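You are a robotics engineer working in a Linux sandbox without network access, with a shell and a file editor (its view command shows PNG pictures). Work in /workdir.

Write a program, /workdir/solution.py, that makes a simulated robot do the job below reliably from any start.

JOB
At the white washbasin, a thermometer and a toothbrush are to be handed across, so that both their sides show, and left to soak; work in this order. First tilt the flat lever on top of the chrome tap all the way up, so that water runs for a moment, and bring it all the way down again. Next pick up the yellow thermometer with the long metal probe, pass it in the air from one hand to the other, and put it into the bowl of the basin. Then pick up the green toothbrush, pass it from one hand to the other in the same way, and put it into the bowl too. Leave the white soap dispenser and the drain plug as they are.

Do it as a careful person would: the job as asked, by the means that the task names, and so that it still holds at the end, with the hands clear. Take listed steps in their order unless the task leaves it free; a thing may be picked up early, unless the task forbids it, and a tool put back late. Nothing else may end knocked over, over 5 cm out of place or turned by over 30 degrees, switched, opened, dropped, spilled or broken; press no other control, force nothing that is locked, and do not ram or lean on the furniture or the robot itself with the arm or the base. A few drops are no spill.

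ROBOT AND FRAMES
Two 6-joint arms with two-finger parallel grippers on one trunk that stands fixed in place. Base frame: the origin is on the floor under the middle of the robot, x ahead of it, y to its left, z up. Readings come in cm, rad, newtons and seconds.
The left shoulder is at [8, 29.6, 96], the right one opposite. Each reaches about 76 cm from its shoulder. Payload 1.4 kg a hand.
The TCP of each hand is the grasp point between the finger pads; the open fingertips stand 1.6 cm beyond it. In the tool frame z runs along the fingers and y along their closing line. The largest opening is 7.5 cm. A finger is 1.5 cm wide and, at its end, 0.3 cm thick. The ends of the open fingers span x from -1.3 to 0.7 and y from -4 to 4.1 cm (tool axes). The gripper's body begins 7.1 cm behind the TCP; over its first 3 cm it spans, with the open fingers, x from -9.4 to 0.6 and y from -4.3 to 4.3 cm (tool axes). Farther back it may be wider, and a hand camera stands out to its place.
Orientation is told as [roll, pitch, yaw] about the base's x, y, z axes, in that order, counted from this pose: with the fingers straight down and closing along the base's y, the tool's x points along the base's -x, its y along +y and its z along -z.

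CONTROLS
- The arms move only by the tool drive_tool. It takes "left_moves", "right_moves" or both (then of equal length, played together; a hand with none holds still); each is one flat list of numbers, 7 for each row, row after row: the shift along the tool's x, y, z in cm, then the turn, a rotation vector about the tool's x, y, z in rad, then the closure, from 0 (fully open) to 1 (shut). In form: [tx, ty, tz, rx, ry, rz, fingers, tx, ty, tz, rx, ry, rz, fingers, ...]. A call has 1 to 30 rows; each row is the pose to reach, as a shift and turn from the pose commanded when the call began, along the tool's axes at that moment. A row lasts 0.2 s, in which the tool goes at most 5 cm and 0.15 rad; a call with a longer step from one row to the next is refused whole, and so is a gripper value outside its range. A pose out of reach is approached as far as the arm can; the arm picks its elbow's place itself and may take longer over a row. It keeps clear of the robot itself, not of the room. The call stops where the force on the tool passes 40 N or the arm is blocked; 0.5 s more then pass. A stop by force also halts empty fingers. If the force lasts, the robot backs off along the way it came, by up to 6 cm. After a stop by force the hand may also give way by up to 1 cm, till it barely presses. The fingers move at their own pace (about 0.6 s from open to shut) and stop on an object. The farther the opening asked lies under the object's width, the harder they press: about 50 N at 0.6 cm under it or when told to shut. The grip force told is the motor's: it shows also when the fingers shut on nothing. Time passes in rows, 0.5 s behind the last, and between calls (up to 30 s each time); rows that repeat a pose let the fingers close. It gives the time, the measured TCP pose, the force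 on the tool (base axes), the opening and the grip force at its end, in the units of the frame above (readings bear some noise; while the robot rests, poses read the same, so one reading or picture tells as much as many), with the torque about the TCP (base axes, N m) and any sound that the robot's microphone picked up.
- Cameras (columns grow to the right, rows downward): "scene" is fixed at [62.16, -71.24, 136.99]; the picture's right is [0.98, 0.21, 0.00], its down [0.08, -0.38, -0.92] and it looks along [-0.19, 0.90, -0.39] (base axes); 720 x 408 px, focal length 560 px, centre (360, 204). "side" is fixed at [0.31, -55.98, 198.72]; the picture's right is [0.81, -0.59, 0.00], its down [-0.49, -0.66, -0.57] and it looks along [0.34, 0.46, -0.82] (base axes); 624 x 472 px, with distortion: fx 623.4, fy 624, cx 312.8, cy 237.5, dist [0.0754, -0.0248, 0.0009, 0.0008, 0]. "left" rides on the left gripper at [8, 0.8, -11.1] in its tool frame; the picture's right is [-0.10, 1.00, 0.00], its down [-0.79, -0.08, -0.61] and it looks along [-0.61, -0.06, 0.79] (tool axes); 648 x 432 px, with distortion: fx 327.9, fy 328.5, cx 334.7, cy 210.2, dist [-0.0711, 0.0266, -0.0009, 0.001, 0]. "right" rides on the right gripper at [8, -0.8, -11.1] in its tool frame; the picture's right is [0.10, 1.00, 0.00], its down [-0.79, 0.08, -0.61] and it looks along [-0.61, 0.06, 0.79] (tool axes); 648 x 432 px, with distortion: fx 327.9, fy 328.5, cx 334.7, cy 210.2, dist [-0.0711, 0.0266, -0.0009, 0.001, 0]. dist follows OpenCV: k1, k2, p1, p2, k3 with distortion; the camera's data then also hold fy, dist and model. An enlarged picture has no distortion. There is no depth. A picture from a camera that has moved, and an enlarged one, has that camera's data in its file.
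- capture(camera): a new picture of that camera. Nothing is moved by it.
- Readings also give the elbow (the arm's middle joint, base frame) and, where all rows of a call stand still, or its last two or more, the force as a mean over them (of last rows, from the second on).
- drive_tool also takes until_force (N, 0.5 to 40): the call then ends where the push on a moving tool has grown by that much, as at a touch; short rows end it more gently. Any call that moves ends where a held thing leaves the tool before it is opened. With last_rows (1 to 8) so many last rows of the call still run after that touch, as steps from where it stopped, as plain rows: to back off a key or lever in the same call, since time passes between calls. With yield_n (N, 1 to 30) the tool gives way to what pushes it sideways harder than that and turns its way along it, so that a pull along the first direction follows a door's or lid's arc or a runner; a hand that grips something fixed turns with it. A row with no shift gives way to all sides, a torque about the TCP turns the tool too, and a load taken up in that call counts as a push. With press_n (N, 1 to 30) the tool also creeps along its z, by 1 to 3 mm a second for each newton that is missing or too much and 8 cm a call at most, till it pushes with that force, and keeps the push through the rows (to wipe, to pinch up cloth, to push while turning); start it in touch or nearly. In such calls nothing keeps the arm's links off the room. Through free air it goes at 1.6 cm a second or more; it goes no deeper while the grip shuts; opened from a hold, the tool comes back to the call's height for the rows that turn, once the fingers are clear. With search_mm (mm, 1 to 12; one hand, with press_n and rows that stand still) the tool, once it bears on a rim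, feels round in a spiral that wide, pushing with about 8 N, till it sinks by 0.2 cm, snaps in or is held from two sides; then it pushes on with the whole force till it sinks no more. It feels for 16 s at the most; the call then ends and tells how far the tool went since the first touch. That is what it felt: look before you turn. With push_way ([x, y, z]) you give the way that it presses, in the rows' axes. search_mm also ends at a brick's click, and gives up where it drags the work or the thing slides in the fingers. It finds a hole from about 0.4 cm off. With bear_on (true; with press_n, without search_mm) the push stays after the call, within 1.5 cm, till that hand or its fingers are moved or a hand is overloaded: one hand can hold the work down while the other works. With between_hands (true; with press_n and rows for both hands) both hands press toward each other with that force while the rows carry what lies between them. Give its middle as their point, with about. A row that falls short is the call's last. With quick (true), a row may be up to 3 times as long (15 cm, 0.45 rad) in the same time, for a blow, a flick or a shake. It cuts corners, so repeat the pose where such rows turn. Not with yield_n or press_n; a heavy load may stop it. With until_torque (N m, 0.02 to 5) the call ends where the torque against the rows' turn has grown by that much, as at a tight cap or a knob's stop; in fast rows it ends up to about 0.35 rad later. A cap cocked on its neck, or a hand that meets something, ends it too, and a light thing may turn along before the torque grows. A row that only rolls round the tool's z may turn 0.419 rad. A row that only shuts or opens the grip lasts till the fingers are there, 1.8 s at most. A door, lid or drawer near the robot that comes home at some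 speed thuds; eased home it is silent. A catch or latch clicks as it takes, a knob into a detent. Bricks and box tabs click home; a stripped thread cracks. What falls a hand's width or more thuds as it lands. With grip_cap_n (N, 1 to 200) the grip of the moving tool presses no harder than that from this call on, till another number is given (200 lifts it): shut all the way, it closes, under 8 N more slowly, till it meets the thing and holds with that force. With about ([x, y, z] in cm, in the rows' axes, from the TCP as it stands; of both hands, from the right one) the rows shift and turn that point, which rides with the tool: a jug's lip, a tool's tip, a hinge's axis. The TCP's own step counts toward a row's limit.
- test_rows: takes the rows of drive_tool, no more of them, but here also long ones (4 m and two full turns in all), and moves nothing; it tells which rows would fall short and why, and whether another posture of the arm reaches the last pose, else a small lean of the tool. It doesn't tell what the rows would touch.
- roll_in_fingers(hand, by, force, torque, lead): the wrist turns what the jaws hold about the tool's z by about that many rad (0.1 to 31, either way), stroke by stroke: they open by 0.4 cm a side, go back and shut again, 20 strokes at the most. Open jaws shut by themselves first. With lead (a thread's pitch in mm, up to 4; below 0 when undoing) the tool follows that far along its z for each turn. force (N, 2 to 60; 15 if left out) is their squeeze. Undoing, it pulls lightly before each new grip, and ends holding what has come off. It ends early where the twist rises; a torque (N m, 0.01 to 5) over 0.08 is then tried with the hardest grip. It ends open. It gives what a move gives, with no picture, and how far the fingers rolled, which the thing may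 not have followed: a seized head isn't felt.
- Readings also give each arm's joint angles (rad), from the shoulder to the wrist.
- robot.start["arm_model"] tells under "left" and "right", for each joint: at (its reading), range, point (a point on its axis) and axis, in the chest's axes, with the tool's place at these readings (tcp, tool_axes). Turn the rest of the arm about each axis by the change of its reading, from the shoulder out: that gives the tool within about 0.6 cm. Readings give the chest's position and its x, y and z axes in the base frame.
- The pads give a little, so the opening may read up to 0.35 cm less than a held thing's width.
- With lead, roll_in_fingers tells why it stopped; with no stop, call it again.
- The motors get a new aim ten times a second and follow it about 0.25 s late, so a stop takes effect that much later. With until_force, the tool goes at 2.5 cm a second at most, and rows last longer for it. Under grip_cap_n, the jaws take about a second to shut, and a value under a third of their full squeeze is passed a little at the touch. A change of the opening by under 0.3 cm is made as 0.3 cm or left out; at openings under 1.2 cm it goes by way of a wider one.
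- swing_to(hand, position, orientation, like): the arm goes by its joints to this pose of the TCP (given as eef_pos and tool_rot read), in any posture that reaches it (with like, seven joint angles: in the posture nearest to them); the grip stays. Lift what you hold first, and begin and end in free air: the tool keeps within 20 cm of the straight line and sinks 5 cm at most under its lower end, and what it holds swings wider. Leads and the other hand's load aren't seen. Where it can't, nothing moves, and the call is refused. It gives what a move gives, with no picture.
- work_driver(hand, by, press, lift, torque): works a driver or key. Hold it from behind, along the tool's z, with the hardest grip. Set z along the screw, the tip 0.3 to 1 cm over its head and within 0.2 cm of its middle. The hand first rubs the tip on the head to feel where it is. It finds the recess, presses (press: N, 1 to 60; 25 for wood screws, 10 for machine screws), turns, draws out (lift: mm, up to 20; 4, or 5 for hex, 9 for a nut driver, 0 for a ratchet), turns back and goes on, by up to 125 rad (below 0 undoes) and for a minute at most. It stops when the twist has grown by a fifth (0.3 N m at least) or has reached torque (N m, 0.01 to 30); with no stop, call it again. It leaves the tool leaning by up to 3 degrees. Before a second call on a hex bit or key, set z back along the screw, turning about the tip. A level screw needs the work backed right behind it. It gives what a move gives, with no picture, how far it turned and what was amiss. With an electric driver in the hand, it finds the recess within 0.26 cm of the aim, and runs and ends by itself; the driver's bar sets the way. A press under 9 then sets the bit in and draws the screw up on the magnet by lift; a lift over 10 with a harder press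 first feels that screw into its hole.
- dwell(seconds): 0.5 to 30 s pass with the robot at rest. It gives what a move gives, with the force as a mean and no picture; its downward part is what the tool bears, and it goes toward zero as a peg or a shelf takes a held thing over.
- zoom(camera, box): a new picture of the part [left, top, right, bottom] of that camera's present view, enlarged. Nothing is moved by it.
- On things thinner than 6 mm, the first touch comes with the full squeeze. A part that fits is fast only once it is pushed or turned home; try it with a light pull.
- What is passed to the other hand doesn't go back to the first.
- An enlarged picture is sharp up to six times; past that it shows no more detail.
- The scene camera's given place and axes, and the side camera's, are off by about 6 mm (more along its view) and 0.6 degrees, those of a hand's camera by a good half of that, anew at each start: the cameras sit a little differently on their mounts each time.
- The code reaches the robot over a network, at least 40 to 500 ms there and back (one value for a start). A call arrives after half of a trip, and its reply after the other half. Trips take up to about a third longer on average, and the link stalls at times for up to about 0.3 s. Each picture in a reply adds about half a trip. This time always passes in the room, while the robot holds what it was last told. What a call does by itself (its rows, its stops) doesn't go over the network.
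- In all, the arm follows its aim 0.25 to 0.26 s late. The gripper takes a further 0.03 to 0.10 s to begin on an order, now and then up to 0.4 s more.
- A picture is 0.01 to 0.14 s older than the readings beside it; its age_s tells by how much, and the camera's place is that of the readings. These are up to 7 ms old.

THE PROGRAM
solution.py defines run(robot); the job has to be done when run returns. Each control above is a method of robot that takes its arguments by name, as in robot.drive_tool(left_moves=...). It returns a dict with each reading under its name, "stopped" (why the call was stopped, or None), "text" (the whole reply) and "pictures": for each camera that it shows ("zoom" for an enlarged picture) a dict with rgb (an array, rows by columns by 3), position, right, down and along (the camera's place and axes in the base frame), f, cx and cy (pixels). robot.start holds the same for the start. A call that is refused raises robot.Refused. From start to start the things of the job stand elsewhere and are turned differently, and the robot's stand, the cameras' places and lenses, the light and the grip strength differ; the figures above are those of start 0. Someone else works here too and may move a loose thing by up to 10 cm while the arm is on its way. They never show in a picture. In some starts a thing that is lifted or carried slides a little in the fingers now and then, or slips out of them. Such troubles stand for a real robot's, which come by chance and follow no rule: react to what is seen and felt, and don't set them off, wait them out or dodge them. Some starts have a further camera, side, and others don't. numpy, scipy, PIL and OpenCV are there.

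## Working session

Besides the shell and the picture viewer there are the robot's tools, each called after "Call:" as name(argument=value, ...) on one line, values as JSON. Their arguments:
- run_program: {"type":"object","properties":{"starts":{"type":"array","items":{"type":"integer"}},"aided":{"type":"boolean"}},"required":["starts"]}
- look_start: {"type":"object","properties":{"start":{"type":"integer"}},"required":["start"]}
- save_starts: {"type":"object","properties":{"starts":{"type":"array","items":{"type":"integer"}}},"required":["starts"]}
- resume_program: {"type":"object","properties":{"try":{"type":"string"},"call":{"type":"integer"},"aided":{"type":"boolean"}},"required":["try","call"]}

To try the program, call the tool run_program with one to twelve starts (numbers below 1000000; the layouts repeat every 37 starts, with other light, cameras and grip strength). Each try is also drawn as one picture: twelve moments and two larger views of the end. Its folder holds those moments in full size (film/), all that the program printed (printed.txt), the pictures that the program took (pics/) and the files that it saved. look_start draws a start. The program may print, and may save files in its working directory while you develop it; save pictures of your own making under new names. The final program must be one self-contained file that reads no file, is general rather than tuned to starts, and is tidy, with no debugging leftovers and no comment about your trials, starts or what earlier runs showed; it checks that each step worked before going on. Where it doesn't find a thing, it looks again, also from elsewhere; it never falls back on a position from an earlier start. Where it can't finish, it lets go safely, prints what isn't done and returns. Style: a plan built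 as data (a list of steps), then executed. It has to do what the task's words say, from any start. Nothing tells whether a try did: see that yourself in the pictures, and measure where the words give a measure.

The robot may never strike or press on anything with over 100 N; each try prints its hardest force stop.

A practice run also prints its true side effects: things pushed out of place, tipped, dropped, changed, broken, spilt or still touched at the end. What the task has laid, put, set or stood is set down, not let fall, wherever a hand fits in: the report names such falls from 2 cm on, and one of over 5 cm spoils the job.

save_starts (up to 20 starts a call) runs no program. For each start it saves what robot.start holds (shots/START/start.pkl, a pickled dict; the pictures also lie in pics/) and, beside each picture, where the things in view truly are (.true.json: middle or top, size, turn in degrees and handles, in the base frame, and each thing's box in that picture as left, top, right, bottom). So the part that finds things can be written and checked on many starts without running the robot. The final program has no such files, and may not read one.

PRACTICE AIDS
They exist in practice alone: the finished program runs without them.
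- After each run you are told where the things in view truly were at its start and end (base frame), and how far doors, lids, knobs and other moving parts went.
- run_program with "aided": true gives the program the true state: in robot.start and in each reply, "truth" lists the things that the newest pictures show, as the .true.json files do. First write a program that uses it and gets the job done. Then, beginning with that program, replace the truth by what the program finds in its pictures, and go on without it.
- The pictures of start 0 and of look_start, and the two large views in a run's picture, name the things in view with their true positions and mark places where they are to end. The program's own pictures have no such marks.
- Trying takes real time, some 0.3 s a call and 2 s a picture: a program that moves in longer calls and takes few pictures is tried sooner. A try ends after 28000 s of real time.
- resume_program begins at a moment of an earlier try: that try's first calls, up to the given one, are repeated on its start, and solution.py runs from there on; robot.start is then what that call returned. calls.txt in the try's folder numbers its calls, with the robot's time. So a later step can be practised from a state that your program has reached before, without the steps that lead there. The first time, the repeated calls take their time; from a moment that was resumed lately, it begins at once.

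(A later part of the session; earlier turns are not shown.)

```bash
cd /workdir && cat src/a_geom.py src/b_world.py src/c_arm.py
```

```text
"""Run the tap for a moment, then hand the thermometer and the toothbrush across and lay them in the bowl.

Lengths are in cm. Poses are 4 x 4 matrices. The work is planned in the basin's frame: its origin is on the
floor under the tap, its x points at the wall, its y to the left and its z up. The hand cameras find that frame,
and the true pose of each hand in it, from the overflow, the plug, the rim and the tile joints.
"""
import collections
import contextlib
import functools
import itertools

import cv2
import numpy as np
from scipy import ndimage
from scipy.optimize import least_squares
from scipy.spatial.transform import Rotation

X, Y, Z = np.eye(3)
DEG = np.pi / 180


# ---------------------------------------------------------------- geometry

def unit(v):
    v = np.asarray(v, float)
    return v / np.linalg.norm(v)


def rot(vector):
    return cv2.Rodrigues(np.asarray(vector, float))[0]


def rotvec(matrix):
    return Rotation.from_matrix(matrix).as_rotvec()


def pose(place=(0, 0, 0), axes=np.eye(3)):
    out = np.eye(4)
    out[:3, :3], out[:3, 3] = axes, place
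    return out


def twist(six):
    """The pose that is shifted by the first three numbers and turned by the last three."""
    return pose(six[:3], rot(six[3:]))


def untwist(frame):
    return np.r_[frame[:3, 3], rotvec(frame[:3, :3])]


def inv(frame):
    return pose(-frame[:3, 3] @ frame[:3, :3], frame[:3, :3].T)


def carry(frame, points):
    return np.asarray(points, float) @ frame[:3, :3].T + frame[:3, 3]


def shifted(frame, by):
    return pose(frame[:3, 3] + by, frame[:3, :3])


def backed(tool, by):
    """A tool's pose, drawn back along its fingers."""
    return shifted(tool, -by * tool[:3, 2])


def axes_from(z, x):
    """Axes with this z, and with their x as near to the given one as can be."""
    z = unit(z)
    x = unit(np.asarray(x, float) - z * (z @ np.asarray(x, float)))
    return np.c_[x, np.cross(z, x), z]


def between(a, b, share):
    turn = rotvec(a[:3, :3].T @ b[:3, :3])
    return pose(a[:3, 3] + share * (b[:3, 3] - a[:3, 3]), a[:3, :3] @ rot(share * turn))


def apart(a, b):
    """Distance and angle between two poses."""
    return np.linalg.norm(a[:3, 3] - b[:3, 3]), np.linalg.norm(rotvec(a[:3, :3].T @ b[:3, :3]))


def box_distance(points, low, high):
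    out = np.maximum(np.subtract(low, points), points - high)
    return np.linalg.norm(np.maximum(out, 0), axis=-1) + np.minimum(out.max(-1), 0)


def post_distance(points, x, y, radius, top):
    out = np.stack([np.hypot(points[..., 0] - x, points[..., 1] - y) - radius, points[..., 2] - top], -1)
    return np.linalg.norm(np.maximum(out, 0), axis=-1) + np.minimum(out.max(-1), 0)


def rod(start, end, radius, count):
    """Balls (x, y, z, radius) along a line."""
    return np.c_[np.linspace(start, end, count), np.full(count, radius)]


def carry_balls(frame, balls):
    return np.c_[carry(frame, balls[:, :3]), balls[:, 3]]


def ball_gap(a, b):
    return (np.linalg.norm(a[:, None, :3] - b[None, :, :3], axis=-1) - a[:, None, 3] - b[None, :, 3]).min()


def lack(gaps, wanted):
    """A cost for gaps that are smaller than wanted: 1 for each that is just closed."""
    return np.sum(np.maximum(0, 1 - np.divide(gaps, wanted)) ** 2)
# ---------------------------------------------------------------- the washbasin's shape, in its own frame

BASIN_AHEAD = [68.0, 1.0, 45 * DEG]  # where the robot first looks for the tap: its x, y and turn in the base frame
DECK = 85.7
WALL = 5.83
RIM_LOW, RIM_HIGH = np.array([-38.5, -30.1]), np.array([WALL, 29.4])
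BOWL_MIDDLE, BOWL_HALF, BOWL_DEPTH = np.array([-19.8, -0.3]), np.array([14.6, 24.0]), 10.3
BOWL_PROFILE = np.array([[0, 75.4], [0.3, 75.65], [0.45, 75.9], [0.58, 76.35], [0.68, 77.15], [0.79, 78.1], [0.926, 82.3], [1, DECK]])
PLUG, PLUG_RADIUS = np.array([-17.66, -2.0, 77.7]), 3.25
LEVER_PIVOT, LEVER_TIP, LEVER_TRAVEL = np.array([1.3, 0.0, 100.0]), np.array([-8.3, 0.0, 101.0]), 28 * DEG
SPOUT = ([-13.3, -1.7, 95.0], [0, 1.7, 97.0])
LEVER = ([-8.4, -1.3, 100.6], [0, 1.3, 101.4])
CABINET = ([-4.8, -32, 122.7], [20, 31.2, 220])
FLUSH_PLATE = ([3.8, 45, 94], [20, 72, 113])
TOWEL = ([-45, -80, 0], [20, -31, 115])
DISPENSER_ZONE = ([-5, -30, 80], [20, -13, 105.5])
CARRY_ZONE = ([-30, -18, 70], [6, 26, 98])


def bowl_radius(points):
    """0 in the middle of the bowl, 1 on its edge."""
    return ((np.abs(points[..., :2] - BOWL_MIDDLE) / BOWL_HALF) ** 4).sum(-1) ** 0.25


def surface_height(points):
    return np.interp(bowl_radius(points), *BOWL_PROFILE.T)


def basin_distance(points):
    height = surface_height(points)
    slope = np.hypot(surface_height(points + 0.3 * X) - height, surface_height(points + 0.3 * Y) - height) / 0.3
    above = (points[..., 2] - height) / np.hypot(1, slope)
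    return np.maximum(above, box_distance(points, [*RIM_LOW, 0], [*RIM_HIGH, DECK]))


def room_distance(points, lever=True):
    """Distance to all that is fixed, but for the basin itself."""
    boxes = [SPOUT, CABINET, FLUSH_PLATE, TOWEL, DISPENSER_ZONE] + [LEVER] * lever
    return np.min([WALL - points[..., 0], post_distance(points, 0, 0, 2.35, 101.6),
                   post_distance(points, 0, 0, 2.8, DECK + 0.7), post_distance(points, *PLUG[:2], PLUG_RADIUS, PLUG[2] + 0.7),
                   *(box_distance(points, *box) for box in boxes)], axis=0)


# ---------------------------------------------------------------- the arm's shape and kinematics

FINGER_TIP = 1.6
FULL_OPENING = 7.5
FINGER_PROFILE = np.array([  # along the tool's z: z, the back edge's x, thickness
    [1.6, -0.65, 0.3], [0.4, -1.8, 0.5], [-1.0, -3.2, 0.8], [-2.5, -4.7, 1.25], [-4.0, -6.4, 1.85],
    [-5.0, -8.5, 2.3], [-5.8, -9.4, 2.7], [-7.2, -9.4, 2.7]])
FINGER_EDGE = 0.65


def finger_points(opening, sign):
    points = [(x, sign * (opening / 2 + y), z) for z, back, thick in FINGER_PROFILE for y in (0, thick)
              for x in np.linspace(back, FINGER_EDGE, 2 + int(-back / 2.5))]
    return np.array(points)


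def finger_gap(tool, other):
    """How far the fingers of two hands that close along one line keep from each other."""
    z = np.linspace(-4, FINGER_TIP, 29)
    outline = np.r_[np.c_[np.interp(z, *FINGER_PROFILE[::-1, :2].T), 0 * z, z, 0 * z], np.c_[0 * z + FINGER_EDGE, 0 * z, z, 0 * z]]
    return ball_gap(carry_balls(tool, outline), carry_balls(other, outline))


def gripper_hulls(opening):
    body = np.array(list(itertools.product((-9.4, FINGER_EDGE), (-4.5, 4.5), (-7, -9))))
    return [finger_points(opening, 1), finger_points(opening, -1), body]


@functools.lru_cache(maxsize=64)
def gripper_balls(opening, side):
    """The hand in its tool frame; the camera sits off the middle, towards the hand's own side."""
    fingers = np.r_[finger_points(opening, 1), finger_points(opening, -1)]
    plate = [(x, y, -8.1, 1.0) for x in np.linspace(-8.4, -0.4, 4) for y in np.linspace(-3.3, 3.3, 4)]
    return np.r_[np.c_[fingers, np.zeros(len(fingers))], plate, rod([-4.4, 0, -11], [-4.4, 0, -18], 3.0, 4),
                 rod([0, 0, -12], [7, 0.8 * side, -12], 0.8, 4), [[8.6, 0.8 * side, -12.1, 1.9]]]


class Chain:
    """The six joints of one arm, in the base frame."""
    USED = [0, 1, 3, 4, 5, 6]

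    def __init__(self, model, chest):
        self.home = np.array(model["at"])[self.USED]
        self.low, self.high = np.array(model["range"])[self.USED].T
        self.points = carry(chest, np.array(model["point"])[self.USED])
        self.axes = np.array([chest[:3, :3] @ unit(model["axis"][i]) for i in self.USED])
        self.tool = chest @ pose(model["tcp"], axes_from(model["tool_axes"][2], model["tool_axes"][0]))
        shoulder, elbow, wrist = self.points[1:4]
        outward = unit(np.cross(wrist - elbow, self.axes[2]))
        outward *= np.sign(outward @ (elbow - shoulder))
        hub = carry(self.tool, [-4.4, 0, -16.6])
        self.link_balls = [(1, rod(shoulder, elbow, 4.0, 5)), (2, rod(elbow + 5 * outward, wrist, 4.3, 7)),
                           (3, rod(hub + 6.0 * unit(self.points[4] - hub), hub + 6.6 * unit(self.points[4] - hub), 4.2, 2))]

    def links(self, q):
        frames, frame = [], np.eye(4)
        for point, axis, angle in zip(self.points, self.axes, q - self.home):
            turn = rot(axis * angle)
            frame = frame @ pose(point - turn @ point, turn)
            frames.append(frame)
        return frames

    def forward(self, q):
        return self.links(q)[-1] @ self.tool

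    def jacobian(self, q):
        """The tool's pose, and its shift and turn (base axes) for each joint's radian."""
        frames = np.array(self.links(q))
        tool = frames[-1] @ self.tool
        axes = np.einsum("nij,nj->ni", frames[:, :3, :3], self.axes)
        points = np.einsum("nij,nj->ni", frames[:, :3, :3], self.points) + frames[:, :3, 3]
        return tool, np.r_[np.cross(axes, tool[:3, 3] - points).T, axes.T]

    def inverse(self, goal, seed, offsets, margin=0.07):
        """Joint readings near the seed that reach the goal when the joints stand off by the offsets, or None."""
        q, weight = np.array(seed, float), np.array([1, 1, 1, 20, 20, 20])
        for _ in range(40):
            tool, jacobian = self.jacobian(q + offsets)
            miss = weight * np.r_[goal[:3, 3] - tool[:3, 3], cv2.Rodrigues(goal[:3, :3] @ tool[:3, :3].T)[0].ravel()]
            if np.linalg.norm(miss) < 0.01:
                return q
            jacobian = weight[:, None] * jacobian
            step = np.linalg.solve(jacobian.T @ jacobian + 0.5 * np.eye(6), jacobian.T @ miss)
            new = np.clip(q + step * min(1, 0.5 / np.abs(step).max()), self.low + margin, self.high - margin)
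            if np.abs(new - q).max() < 1e-4:
                break
            q = new
        return None

    def balls(self, q):
        frames = self.links(q)
        return np.concatenate([carry_balls(frames[i], balls) for i, balls in self.link_balls])
```

```bash
cd /workdir && cat src/f_hand.py
```

```text
# ---------------------------------------------------------------- the two hands

EMPTY = 0.35  # under this opening the shut fingers hold nothing
NO_PUSH = np.zeros(3)


class Setback(Exception):
    """A step didn't work, or a thing has slipped out of the fingers."""


def connect(start, end, free, stray):
    """A way of free straight legs between two sets of joint readings, by trees that grow from both; None if they don't meet."""
    if free(start, end):
        return [start, end]
    trees, chance = ([[start]], [[end]]), np.random.default_rng(0)
    for turn in range(600):
        own, far = trees[turn % 2], trees[1 - turn % 2]
        aim = start + chance.uniform(-0.1, 1.1) * (end - start) + chance.normal(0, [0.15, 0.2, 0.2, 0.4, 0.4, 0.5])
        branch = min(own, key=lambda way: np.linalg.norm(way[-1] - aim))
        if chance.random() < 0.5:
            aim = stray(branch[-1], chance.normal(0, 4, 3))
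        else:
            aim = branch[-1] + (aim - branch[-1]) * min(1, chance.uniform(0.1, 0.6) / np.linalg.norm(aim - branch[-1]))
        if aim is not None and free(branch[-1], aim):
            own.append(branch + [aim])
            other = min(far, key=lambda way: np.linalg.norm(way[-1] - aim))
            if free(aim, other[-1]):
                way = own[-1] + other[::-1]
                return way[::-1] if turn % 2 else way
    return None


def straighten(way, free):
    """The way with its corners cut, as far as that is free."""
    for _ in range(2 * (len(way) > 2)):
        points, way = [q for a, b in zip(way, way[1:]) for q in np.linspace(a, b, 3, endpoint=False)] + way[-1:], way[:1]
        at = 0
        while at < len(points) - 1:
            at = next((far for far in range(len(points) - 1, at + 1, -1) if free(points[at], points[far])), at + 1)
            way.append(points[at])
    return way


class Bearings:
    """A Kalman filter for where the basin stands and how far each arm's readings are off.

    Its state: the basin's x, y and turn; then for each hand six joint offsets, a twist of the tool and a shift of the camera.
    """
    BASIN_SPREAD = [7, 7, 9 * DEG]
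    HAND_SPREAD = np.r_[np.array([0.5, 1.3, 1.3, 2.1, 1.3, 2.0]) * DEG, [0.25] * 3, [1.2 * DEG] * 3, [0.27] * 3]

    def __init__(self):
        self.state = np.r_[BASIN_AHEAD, np.zeros(30)]
        self.spread = np.diag(np.r_[self.BASIN_SPREAD, self.HAND_SPREAD, self.HAND_SPREAD] ** 2)
        self.found = False

    @staticmethod
    def basin(state):
        return pose([*state[:2], 0], rot(state[2] * Z))

    def learn(self, misses, gate=np.inf):
        """Take in a measurement, given as its misses (in standard deviations) for a state. Refuse it if it is too unlikely."""
        state = self.state
        for _ in range(3):
            miss, slope = slopes(lambda nudge: misses(state + nudge), len(state))
            miss = miss + slope @ (self.state - state)
            scatter = slope @ self.spread @ slope.T + np.eye(len(miss))
            gain = np.linalg.solve(scatter, slope @ self.spread).T
            state = self.state - gain @ miss
        if miss @ np.linalg.solve(scatter, miss) > gate:
            return False
        self.state, self.spread = state, self.spread - gain @ scatter @ gain.T
        return True

    def loosen(self, first, by):
        """Let a hand's tool twist be less sure, as after a change of posture by so many radians."""
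        part = np.arange(first + 6, first + 12)
        self.spread[part, part] += by * np.repeat([0.2, 0.35 * DEG], 3) ** 2


class Hand:
    """One arm with its gripper and camera. Poses are the true ones, in the basin's frame."""
    FRICTION = np.array([3.5, 10.5, 6.5, 7.5, 5.0, 4.5]) / 1000  # rad by which each joint trails its command
    STIFFNESS = np.array([8000, 8000, 8000, 1000, 1000, 1000])  # N cm for each rad
    APEX = np.array([[0.55, -0.22, 1.52], [0.55, 0.22, 1.52]])

    def __init__(self, cell, name):
        start = cell.robot.start
        self.cell, self.name, self.bearings = cell, name, cell.bearings
        self.side, self.first = (1, 3) if name == "left" else (-1, 18)
        self.chain = Chain(start["arm_model"][name], pose(start["chest position"], np.transpose(start["chest axes"])))
        self.read(start)
        self.aim, self.q_seen, self.lead, self.opening, self.load = self.q, self.q, np.zeros(6), FULL_OPENING, None
        self.mount = inv(self.chain.forward(self.q)) @ View(start["pictures"][name]).camera
        tcp = self.chain.forward(self.q)[:3, 3]
        self.bearings.learn(lambda state: (carry(self.bearings.basin(state), self.tool(state=state)[:3, 3]) - tcp) / 0.8)

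    def read(self, reply):
        self.q = np.array(reply[self.name + "_joint angles"])[Chain.USED]
        self.width, self.squeeze = reply[self.name + "_grip_width"], reply[self.name + "_grip_force"]
        self.force = np.array(reply[self.name + "_contact_force"])

    def errors(self, state=None):
        """The basin's pose, the joint offsets, the tool's twist and the camera's mount."""
        state = self.bearings.state if state is None else state
        own = state[self.first:self.first + 15]
        return self.bearings.basin(state), own[:6], twist(own[6:12]), shifted(self.mount, own[12:])

    def tool(self, q=None, state=None):
        basin, offsets, bend, _ = self.errors(state)
        return inv(basin) @ self.chain.forward((self.q if q is None else q) + offsets) @ bend

    def camera(self, state=None):
        return self.tool(state=state) @ self.errors(state)[3]

    def awkwardness(self, q):
        """A cost that grows as the joints near their limits."""
        return np.sum(np.maximum(0, 1 - np.minimum(q - self.chain.low, self.chain.high - q) / 0.35) ** 2)

    def solve(self, goal, seed=None):
        basin, offsets, bend, _ = self.errors()
        seeds = [self.q, self.chain.home, self.chain.home + [0, 0.3, 0, -1.2, -0.5, 0]] if seed is None else [seed]
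        return next((q for q in (self.chain.inverse(basin @ goal @ inv(bend), each, offsets) for each in seeds) if q is not None), None)

    def balls(self, q=None, opening=None):
        """The arm, the gripper and what it holds."""
        q = self.q if q is None else q
        hand = gripper_balls(round(self.width if opening is None else opening, 1), self.side)
        hand = hand if self.load is None else np.r_[hand, self.load.balls(self.load.grip)]
        return np.r_[carry_balls(self.tool(q), hand), self.links(q)]

    def links(self, q):
        basin, offsets, _, _ = self.errors()
        return carry_balls(inv(basin), self.chain.balls(q + offsets))

    # ------------------------------------------------------------ moving

    def strain(self, q, force):
        """How far the joints' commands must lie beyond these readings for the tool to push with a force."""
        return (self.errors()[0][:3, :3] @ force) @ self.chain.jacobian(q)[1][:3] / self.STIFFNESS

    def drive(self, path, opening=None, push=None, rest=1):
        """Run through joint readings, a row for each. Tells whether the robot ran them all.

        With a push (N), the tool ends up pressing that hard on what it meets. Without, what the command is off by stays.
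        """
        self.opening = self.opening if opening is None else opening
        closure = float(np.clip(1 - self.opening / FULL_OPENING, 0, 1))
        extra, last, aims = self.aim - self.q - self.lead, self.q, [self.aim]
        path = list(path)
        for index in itertools.count():
            q = path[min(index, len(path) - 1)]
            self.lead = np.clip(self.lead + 3 * (q - last), -self.FRICTION, self.FRICTION)
            lacking = np.zeros(6) if push is None else self.strain(q, push) - extra
            size = apart(self.chain.forward(q), self.chain.forward(q + lacking))
            share = 1 / max(1, size[0] / 1.0, size[1] / 0.025)
            extra, last = extra + share * lacking, q
            aims += self.rows(aims[-1], q + self.lead + extra, 4.7, 0.14)
            if index >= len(path) - 1 and share == 1:
                break
        aims = aims[1:] + aims[-1:] * rest
        for first in range(0, len(aims), 30):
            origin, part = inv(self.chain.forward(self.aim)), aims[first:first + 30]
            rows = [float(number) for aim in part for number in (*untwist(origin @ self.chain.forward(aim)), closure)]
            reply = self.cell.call("drive_tool", **{self.name + "_moves": rows})
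            stopped = reply["stopped"] or "out of reach" in reply["text"]
            self.aim, self.lead = (self.q, np.zeros(6)) if stopped else (part[-1], self.lead)
            self.feel_load()
            if stopped:
                return False
        return True

    def feel_load(self):
        if self.load is not None and self.width < EMPTY:
            raise Setback(f"the {self.release().name} slipped out of the fingers")

    def hold(self, thing, frame):
        """Note that the fingers hold the thing, which has this pose."""
        grip = inv(self.tool()) @ frame
        along = unit(grip[:3, 0] * [1, 0, 1])
        self.load, thing.holder, thing.pose = thing, self, None
        thing.grip = pose(grip[:3, 3] * [1, 0, 1], axes_from(np.cross(along, np.sign(grip[1, 1]) * Y), along))

    def release(self):
        thing, self.load = self.load, None
        thing.holder = None
        return thing

    def rows(self, start, end, step, turn=0.1):
        """Joint readings on a straight line between two, so close that each makes a row."""
        for count in itertools.count(max(1, int(np.abs(end - start).max() / (1.2 * turn)))):
            path = np.linspace(start, end, count + 1)
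            poses = [self.chain.forward(q) for q in path]
            if (np.array([apart(a, b) for a, b in zip(poses, poses[1:])]).max(0) < [step, turn]).all():
                return list(path[1:])

    def slide(self, goal, step=1.5, **options):
        """Go straight to a pose close by, or as far as the arm can. Tells whether it went all the way."""
        start, path, q = self.tool(), [self.q], None
        distance, angle = apart(start, goal)
        for share in np.linspace(0, 1, 2 + int(max(distance / step, angle / 0.09)))[1:]:
            q = self.solve(between(start, goal, share), path[-1])
            if q is not None:
                path += self.rows(path[-1], q, 3.0)
        return len(path) > 1 and self.drive(path[1:], **options) and q is not None

    def settle(self, goal, within=0.2, tries=3, **options):
        """Slide to a pose, and again while the joints' friction leaves the tool off it."""
        for _ in range(tries):
            if not self.slide(goal, **options):
                return False
            distance, angle = apart(self.tool(), goal)
            if distance < within and angle < 0.1 * within:
                break
        return True

    def set_opening(self, opening, **options):
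        return self.drive([self.q], opening, rest=3, **options)

    def route(self, end, margin):
        """Joint readings to pass through on a free way to the end, or None. A held thing stays low over the basin."""
        others = self.cell.obstacles(self)
        ends = [(self.tool(q)[:3, 3], self.cell.room(self.balls(q), others)) for q in (self.q, end)]

        def clear(q):
            place = self.tool(q)[:3, 3]
            needed = np.min([np.minimum(margin, gaps - 0.35 + 0.15 * max(0, np.linalg.norm(place - at) - 7)) for at, gaps in ends], axis=0)
            astray = self.load is not None and box_distance(place, *CARRY_ZONE) > max(0, *(box_distance(at, *CARRY_ZONE) + 0.5 for at, _ in ends))
            return not astray and (self.cell.room(self.balls(q), others) > needed).all()

        def free(start, stop):
            allowed = ((stop > self.chain.low + 0.05) & (stop < self.chain.high - 0.05)).all()
            return allowed and all(map(clear, np.linspace(stop, start, 1 + int(np.abs(stop - start).max() / 0.025), endpoint=False)))

        way = connect(self.q, end, free, lambda q, by: self.solve(shifted(self.tool(q), by), q))
        return None if way is None else straighten(way, free)

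    def travel(self, goal, opening=None, margin=2.0, step=3.0):
        """Go to a pose, clear of the room and the other arm, and slowly where they are near. Tells whether the hand got there.

        The fingers close on the way, but they open only at its end.
        """
        end, opening = self.solve(goal), self.opening if opening is None else opening
        way = None if end is None else self.route(end, margin) or self.route(end, 0.6)
        if way is None:
            return False
        others, path = self.cell.obstacles(self), [self.q]
        for corner in way[1:]:
            for q in self.rows(path[-1], corner, step):
                path += self.rows(path[-1], q, np.clip(self.cell.room(self.balls(q), others).min(), 1.0, 1.1 * step))
            path[-1:] = [corner + share * (path[-2] - corner) for share in (0.4, 0.1, 0)]
        arrived = self.drive(path[1:], min(opening, self.opening), push=NO_PUSH)
        return arrived and (opening == self.opening or self.set_opening(opening))

    # ------------------------------------------------------------ looking

    def look(self, at_basin=True):
        """Take a picture, and learn from it where the camera sits on the hand and where the hand is."""
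        view = View(self.cell.call("capture", camera=self.name)["pictures"][self.name])
        if self.load is None:
            self.find_fingers(view)
        view.hide_hulls(gripper_hulls(self.width), self.errors()[3], 7)
        if at_basin:
            self.find_landmarks(view)
        view.camera = self.camera()
        return view

    def find_landmarks(self, view):
        self.bearings.loosen(self.first, 0.2 + np.linalg.norm(self.q - self.q_seen))
        self.q_seen, guess = self.q, self.camera()
        _, slope = slopes(lambda nudge: untwist(inv(guess) @ self.camera(self.bearings.state + nudge)), len(self.bearings.state))
        _, _, pairs, merit = match_landmarks(view, guess, slope @ self.bearings.spread @ slope.T)
        with_rings = any(isinstance(mark, Rings) for mark, _, _ in pairs)
        if (merit > (8 if with_rings else 25)) if self.bearings.found else (len(pairs) >= 4 and merit > 25):
            self.bearings.learn(lambda state: pair_misses(view, self.camera(state), pairs))
            self.bearings.found = True

    def find_fingers(self, view):
        apexes = self.APEX + np.outer([-1, 1], Y) * self.width / 2
        mount = self.errors()[3]
        tips = fingertips(view, view.pixels(apexes, mount), [view.pixels(apex - np.outer([3, 3.5, 4], Z), mount) for apex in apexes])
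        if tips is not None:
            self.bearings.learn(lambda state: (view.pixels(apexes, self.errors(state)[3]) - tips).ravel() / 1.5, gate=14)


class Cell:
    """The robot at the basin, and what it knows of the things there."""

    def __init__(self, robot):
        self.robot, self.bearings, self.things, self.lever = robot, Bearings(), the_things(), 0.0
        self.left, self.right = Hand(self, "left"), Hand(self, "right")

    def call(self, control, **arguments):
        reply = getattr(self.robot, control)(**arguments)
        if "left_joint angles" in reply:
            self.left.read(reply)
            self.right.read(reply)
        return reply

    def other(self, hand):
        return self.right if hand is self.left else self.left

    def lying(self, but=None):
        """The balls of the things that are known to lie somewhere, and one on the floor so that there always is one."""
        return np.concatenate([np.zeros((1, 4)), *(thing.balls(thing.pose) for thing in self.things.values()
                                                   if thing is not but and thing.pose is not None)])

    def obstacles(self, hand, but=None):
        return np.r_[self.other(hand).balls(), self.lying(but)]

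    @staticmethod
    def room(balls, others):
        """How far the balls keep from the room, from the basin and from other balls."""
        points, radii = balls[:, :3], balls[:, 3]
        return np.array([(room_distance(points) - radii).min(), (basin_distance(points) - radii).min(), ball_gap(balls, others)])
```

```bash
cd /workdir && cat src/g_things.py src/h_tap.py
```

```text
# ---------------------------------------------------------------- the things

class Thing:
    """A coloured handle with a thin tail. Its frame lies in the handle's middle, with x towards the tail."""
    ON_DECK = np.array([3, 2, 0.15, 3 * DEG, 1.5 * DEG, 0.5])  # how far a guess may be off, along and about the thing's axes
    IN_BOWL = np.array([3, 2, 0.6, 15 * DEG, 8 * DEG, 0.5])
    IN_HAND = np.array([1.5, 0.15, 0.4, 12 * DEG, 10 * DEG, 3 * DEG])
    OFFERED = np.array([1.0, 0.8, 0.7, 8 * DEG, 6 * DEG, 6 * DEG])

    def __init__(self, name, colours, half, rounding, tail, spared):
        self.name, self.colours = name, colours  # each colour: lowest hue, highest hue, least saturation
        self.half, self.rounding, self.tail = np.array(half), rounding, tail  # the handle's half sizes; the tail's length and radius
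        self.spared = np.array([spared])  # a ball round the part that mustn't be pressed: the button, the bristles
        self.pose, self.tail_votes = None, 0.0  # while it lies
        self.holder, self.grip = None, None  # while it is held: by which hand, and its pose in that hand's tool frame
        self.taker = None  # the hand that it has been passed to

    def balls(self, frame):
        length, width, height = self.half
        sides = [rod([height - length, y, 0], [length - height, y, 0], height, 9) for y in np.array([-1, 1]) * max(width - height, 0)]
        return carry_balls(frame, np.concatenate([*sides, rod([length, 0, 0], [length + self.tail[0], 0, 0], self.tail[1], 9)]))

    def resting(self, middle, way):
        """The pose in which the thing comes to lie with its handle's middle over this place and its tail along this way."""
        way, pitches = unit(way * [1, 1, 0]), np.linspace(-0.6, 0.6, 61)
        balls = self.balls(np.eye(4))
        axes = np.outer(np.cos(pitches), way) + np.outer(np.sin(pitches), Z)
        points = middle * [1, 1, 0] + balls[:, :1] * axes[:, None] + balls[:, 1:2] * np.cross(Z, way)
        heights = (surface_height(points) + balls[:, 3] - points[..., 2]).max(1)
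        best = np.argmin(heights + np.sin(pitches))
        return pose([*middle[:2], heights[best]], axes_from(np.cross(axes[best], np.cross(Z, way)), axes[best]))

    def outlines(self, view):
        """The outlines of the patches that have the handle's colour, the largest first."""
        if self.name not in view.patches:
            hue, saturation, value = view.tints
            found = []
            for low, high, least in self.colours:
                tinted = (hue > low) & (hue < high) & (value > 0.12)
                core = ndimage.binary_opening(tinted & (saturation > least), np.ones((3, 3)))
                mask = (ndimage.binary_dilation(core, iterations=3) & tinted & (saturation > 0.66 * least)).astype(np.uint8)
                found += cv2.findContours(mask, cv2.RETR_EXTERNAL, cv2.CHAIN_APPROX_NONE)[0]
            found = sorted(found, key=cv2.contourArea, reverse=True)[:30]
            view.patches[self.name] = [outline[:, 0].astype(float) for outline in found if cv2.contourArea(outline) > 40]
        return view.patches[self.name]

    def grazing(self, frame, view, pixels):
        """By how much the rays through these pixels pass outside the handle (below 0: through it)."""
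        camera = inv(frame) @ view.camera
        rays, eye = view.rays(pixels) @ camera[:3, :3].T, camera[:3, 3]
        nearest = -(rays[:, 1:] @ eye[1:]) / np.maximum((rays[:, 1:] ** 2).sum(1), 1e-3)
        points = eye + rays[:, None] * (np.maximum(nearest, 3)[:, None] + np.linspace(-2.5, 2.5, 41))[..., None]
        return box_distance(points, self.rounding - self.half, self.half - self.rounding).min(1) - self.rounding

    def sight(self, view, frame, within):
        """The patches about the handle at this pose: the view, their free outer pixels and their hull. None if too few."""
        gaps = [np.percentile(self.grazing(frame, view, outline[::3]), [35, 90]) for outline in self.outlines(view)]
        close = [outline for outline, gap in zip(self.outlines(view), gaps) if gap[0] < within and gap[1] < 3.5 * within]
        if not close:
            return None
        pixels = np.concatenate(close)
        hull = cv2.convexHull(pixels.astype(np.float32))
        pixels = pixels[view.shows(pixels) & (depth_inside(hull, pixels) < 2)]
        return (view, pixels[::1 + len(pixels) // 160], hull) if len(pixels) >= 30 else None

    def fit(self, guess, slack, views):
        """The pose near a guess that these views show, and how well they bear it out (up to 1). None if they don't."""
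        def gaps(change):
            return np.concatenate([self.grazing(guess @ twist(change[:6]), view, pixels) for view, pixels, _ in sights]) - change[6]

        def misses(change):
            gap = gaps(change) / scale
            soft = np.where(gap < 0, -np.sqrt(np.log1p(gap ** 2)), np.sqrt(4 * np.log1p(gap ** 2 / 4)))
            return np.r_[soft * np.sqrt(30 * len(sights) / len(soft)), change / slack]

        change, slack = np.zeros(7), np.r_[slack, 0.04]  # a twist, and by how much the outline seems swollen
        for within, scale in ((1.2, 0.6), (0.5, 0.2), (0.3, 0.08)):
            sights = list(filter(None, (self.sight(view, guess @ twist(change[:6]), within) for view in views)))
            if not sights:
                return None
            change = least_squares(misses, change, lambda at: slopes(lambda by: misses(at + by), 7)[1], x_scale=slack, max_nfev=12).x
        frame, covered = guess @ twist(change[:6]), []
        for view, _, hull in sights:
            spine = view.pixels(carry(frame, np.outer(np.linspace(-0.92, 0.92, 24), X) * self.half[0]))
            covered += list(depth_inside(hull, spine[view.shows(spine)]) > -2)
        explained = np.mean(np.abs(gaps(change)) < 0.17)
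        if explained < 0.7 or sum(covered) < max(6, 0.65 * len(covered)) or np.abs(change / slack).max() > 5:
            return None
        return frame, explained * np.mean(covered) * (0.7 + 0.3 * min(1, sum(covered) / 24))

    def tail_vote(self, view, frame):
        """How much more plainly edges run on from the handle's +x end than from its -x end."""
        signs = []
        for way in (1, -1):
            steps = np.outer(way * (self.half[0] + np.linspace(0.8, self.tail[0] - 0.5, 30)), X)
            run = complex(*np.diff(view.pixels(carry(frame, steps[[0, 3]])), axis=0)[0])
            along = blur((view.edges * -np.conj(run / abs(run)) ** 2).real.astype(np.float32), 0.7)
            pixels = np.array([view.pixels(carry(frame, steps + np.outer(y + lean * np.linspace(0, 1, 30), Y)))
                               for y in np.linspace(-1, 1, 9) * (self.tail[1] + 0.15) for lean in (-0.3, 0, 0.3)])
            shown = view.shows(pixels).all(0)
            signs.append(sample(along, pixels)[:, shown].mean(1).max() if shown.sum() > 6 else np.nan)
        return np.subtract(*np.nan_to_num(signs, nan=0.35)) * (0.5 if np.isnan(signs).any() else 1)

    def fit_lying(self, middle, way, view):
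        guess = self.resting(middle, way)
        return self.fit(guess, self.ON_DECK if guess[2, 3] > DECK else self.IN_BOWL, [view])

    def search(self, view):
        """Fits to the patches of the handle's colour. A patch may be a part only, so it is tried as either end of the handle."""
        patches = [(outline[::2], on_basin(view, outline[::2], self.half[2])) for outline in self.outlines(view)]
        for points in [points for outline, points in patches if len(points) > 0.7 * len(outline)][:5]:
            middle = points.mean(0)
            way = np.linalg.svd((points - middle) * [1, 1, 0], full_matrices=False)[2][0]
            along = (points - middle) @ way
            for shift in {round(along.min() + self.half[0]), round(along.max() - self.half[0])}:
                for sign in (1,) if middle[2] > DECK else (1, -1):
                    yield self.fit_lying(middle + shift * way, sign * way, view)

    def spot(self, view):
        """Learn from a view where the thing lies. Tells whether the view shows it."""
        known = self.pose
        fit = None if known is None else self.fit_lying(known[:3, 3], known[:3, 0], view)
        if fit is None or fit[1] < 0.7:
            fit = max(filter(None, [fit, *self.search(view)]), key=lambda each: each[1], default=None)
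        if fit is None or fit[1] < 0.6:
            return False
        frame = fit[0]
        if known is not None and frame[:3, 0] @ known[:3, 0] < 0:
            frame = frame @ TURNED
        if known is None or apart(frame, known)[0] > 1.5:
            self.tail_votes = 0.0 if known is None else min(self.tail_votes, 0.25)
        self.tail_votes += self.tail_vote(view, frame)
        self.pose, self.tail_votes = frame @ TURNED if self.tail_votes < 0 else frame, abs(self.tail_votes)
        return True


TURNED = pose(axes=rot(np.pi * Z))


def depth_inside(hull, pixels):
    return np.array([cv2.pointPolygonTest(hull, (float(x), float(y)), True) for x, y in pixels])


def on_basin(view, pixels, lift):
    """Where those of the rays through these pixels that meet the basin come within the lift of its surface."""
    tracks = np.stack([view.on_level(pixels, height + lift) for height in np.linspace(DECK, DECK - BOWL_DEPTH, 60)], 1)
    points = tracks[np.arange(len(tracks)), np.argmax(tracks[..., 2] - lift < surface_height(tracks) + 0.1, axis=1)]
    return points[((tracks[:, 0, :2] > RIM_LOW - 1) & (tracks[:, 0, :2] < RIM_HIGH + 1)).all(1)]


def the_things():
    things = [Thing("thermometer", [(44, 72, 0.3), (34, 72, 0.42)], (4.28, 1.3, 0.68), 0.58, (10.2, 0.2), (-2.9, 0, 0, 1.8)),
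              Thing("toothbrush", [(85, 155, 0.25)], (6.24, 0.52, 0.58), 0.46, (5.6, 0.5), (10.5, 0, 0, 1.2))]
    return {thing.name: thing for thing in things}


# ---------------------------------------------------------------- looking round

def leaning(place, pitch, turn=0.0, roll=0.0):
    """A tool pose. Unturned, the camera is on the near side and the fingers are pitched from straight down to the wall."""
    return pose(place, rot(-roll * DEG * Y) @ rot(turn * DEG * Z) @ axes_from([np.sin(pitch * DEG), 0, -np.cos(pitch * DEG)], -X))


LOOKOUTS = {  # a hand waits at its first one
    "right": [leaning([-33, 0, 106], 38), leaning([-30, 7, 102], 15, -10), leaning([-31, -7, 100], 12, -10), leaning([-38, 6, 106], 40, -20)],
    "left": [leaning([-9, 35, 96], 18, -90, 5), leaning([-4, 22, 98], 30, -90, 10), leaning([-20, 20, 97], 12, -90),
             leaning([-30, 24, 98], 20, -90)]}


def survey(hand, view=None):
    """Look, and note where the things lie. Gives those that were seen."""
    view = view or hand.look()
    lying = [thing for thing in hand.cell.things.values() if thing.holder is None]
    return [thing for thing in lying if hand.bearings.found and thing.spot(view)]


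def stand_by(hand):
    """Take an empty hand out of the way."""
    goal = LOOKOUTS[hand.name][0]
    return apart(hand.tool(), goal)[0] < 3 or any(hand.travel(each, FULL_OPENING) for each in (goal, shifted(goal, [-4, 0, -2])))


def find_basin(cell):
    hand = cell.right
    hand.slide(shifted(hand.tool(), 8 * Z), step=3)
    for lookout in [LOOKOUTS["right"][i] for i in (0, 3, 1, 0)]:
        if hand.travel(lookout):
            survey(hand)
        if cell.bearings.found:
            return
    raise Setback("the basin wasn't found")


def look_for(cell, thing):
    """Look from one place after another till the thing is seen."""
    for lookouts in zip(LOOKOUTS["right"], LOOKOUTS["left"]):
        for hand, lookout in zip((cell.right, cell.left), lookouts):
            if hand.travel(lookout, FULL_OPENING) and thing in survey(hand):
                return
            stand_by(hand)
    raise Setback(f"the {thing.name} wasn't found")


# ---------------------------------------------------------------- the tap

FORK_OPENING = 2.4
FORK_AXES = axes_from([np.cos(15 * DEG), 0, -np.sin(15 * DEG)], -Y)


def fork_pose(angle, way=0):
    """Where the fingers, one over the lever's end and one under it, hold it at this angle when pushing up (1) or down (-1)."""
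    return pose(LEVER_PIVOT + rot(angle * Y) @ (LEVER_TIP - LEVER_PIVOT + 0.7 * X + 0.7 * way * Z), FORK_AXES)


def lever_angle(hand, way):
    """The lever's angle, as the finger that pushes it tells."""
    tool = hand.tool()
    pad = carry(tool, np.outer(np.linspace(-4, FINGER_TIP, 29), Z) - way * np.sign(tool[2, 1]) * hand.width / 2 * Y) - LEVER_PIVOT
    radii = np.hypot(pad[:, 0], pad[:, 2])
    angles = np.arctan2(pad[:, 2], -pad[:, 0]) - np.arcsin((LEVER_TIP[2] - LEVER_PIVOT[2] - 0.3 * way) / radii)
    on_lever = radii <= max(np.linalg.norm(LEVER_TIP - LEVER_PIVOT), radii.min())
    return way * (way * angles[on_lever]).max()


def fork_lever(cell):
    """Put the right hand's fingers round the lever's end."""
    hand, goal = cell.right, fork_pose(cell.lever)
    for _ in range(3):
        if hand.travel(backed(goal, 7), FORK_OPENING):
            hand.look()
            hand.settle(backed(goal, 3.5))
            if hand.slide(goal) and apart(hand.tool(), goal)[0] < 0.9:
                return
            hand.slide(backed(goal, 7), push=NO_PUSH)
    raise Setback("the fingers didn't get round the lever")


def swing_lever(cell, direction):
    """Push the lever up or down, harder each time, till it stands at its stop and gives no more."""
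    hand, way = cell.right, {"up": 1, "down": -1}[direction]
    end = LEVER_TRAVEL if way > 0 else 0.0
    angle = lever_angle(hand, way)
    for stroke, force in enumerate((3, 4.5, 5.5, 6, 6.5, 6.5, 6.5)):
        aim = angle + np.clip(end - angle, -(9 - force) * 4.5 * DEG, (9 - force) * 4.5 * DEG)
        ran = hand.slide(fork_pose(aim, way), step=0.6, push=way * force * rot(aim * Y) @ Z)
        before, angle = angle, lever_angle(hand, way)
        if way * (angle - end) > 10 * DEG:
            raise Setback("the fingers came off the lever")
        cell.lever = np.clip(angle if ran else before, 0, LEVER_TRAVEL)
        if abs(cell.lever - end) < max(3, stroke) * DEG and (abs(angle - before) < 1.3 * DEG or not ran):
            cell.lever = end
            hand.slide(fork_pose(end, way), push=NO_PUSH)
            return
    raise Setback(f"the lever didn't go all the way {direction}")


def let_run(cell, seconds):
    cell.call("dwell", seconds=seconds)


def leave_lever(cell):
    if not cell.right.slide(backed(fork_pose(cell.lever, -1), 8), push=NO_PUSH):
        raise Setback("the hand didn't come clear of the lever")
```

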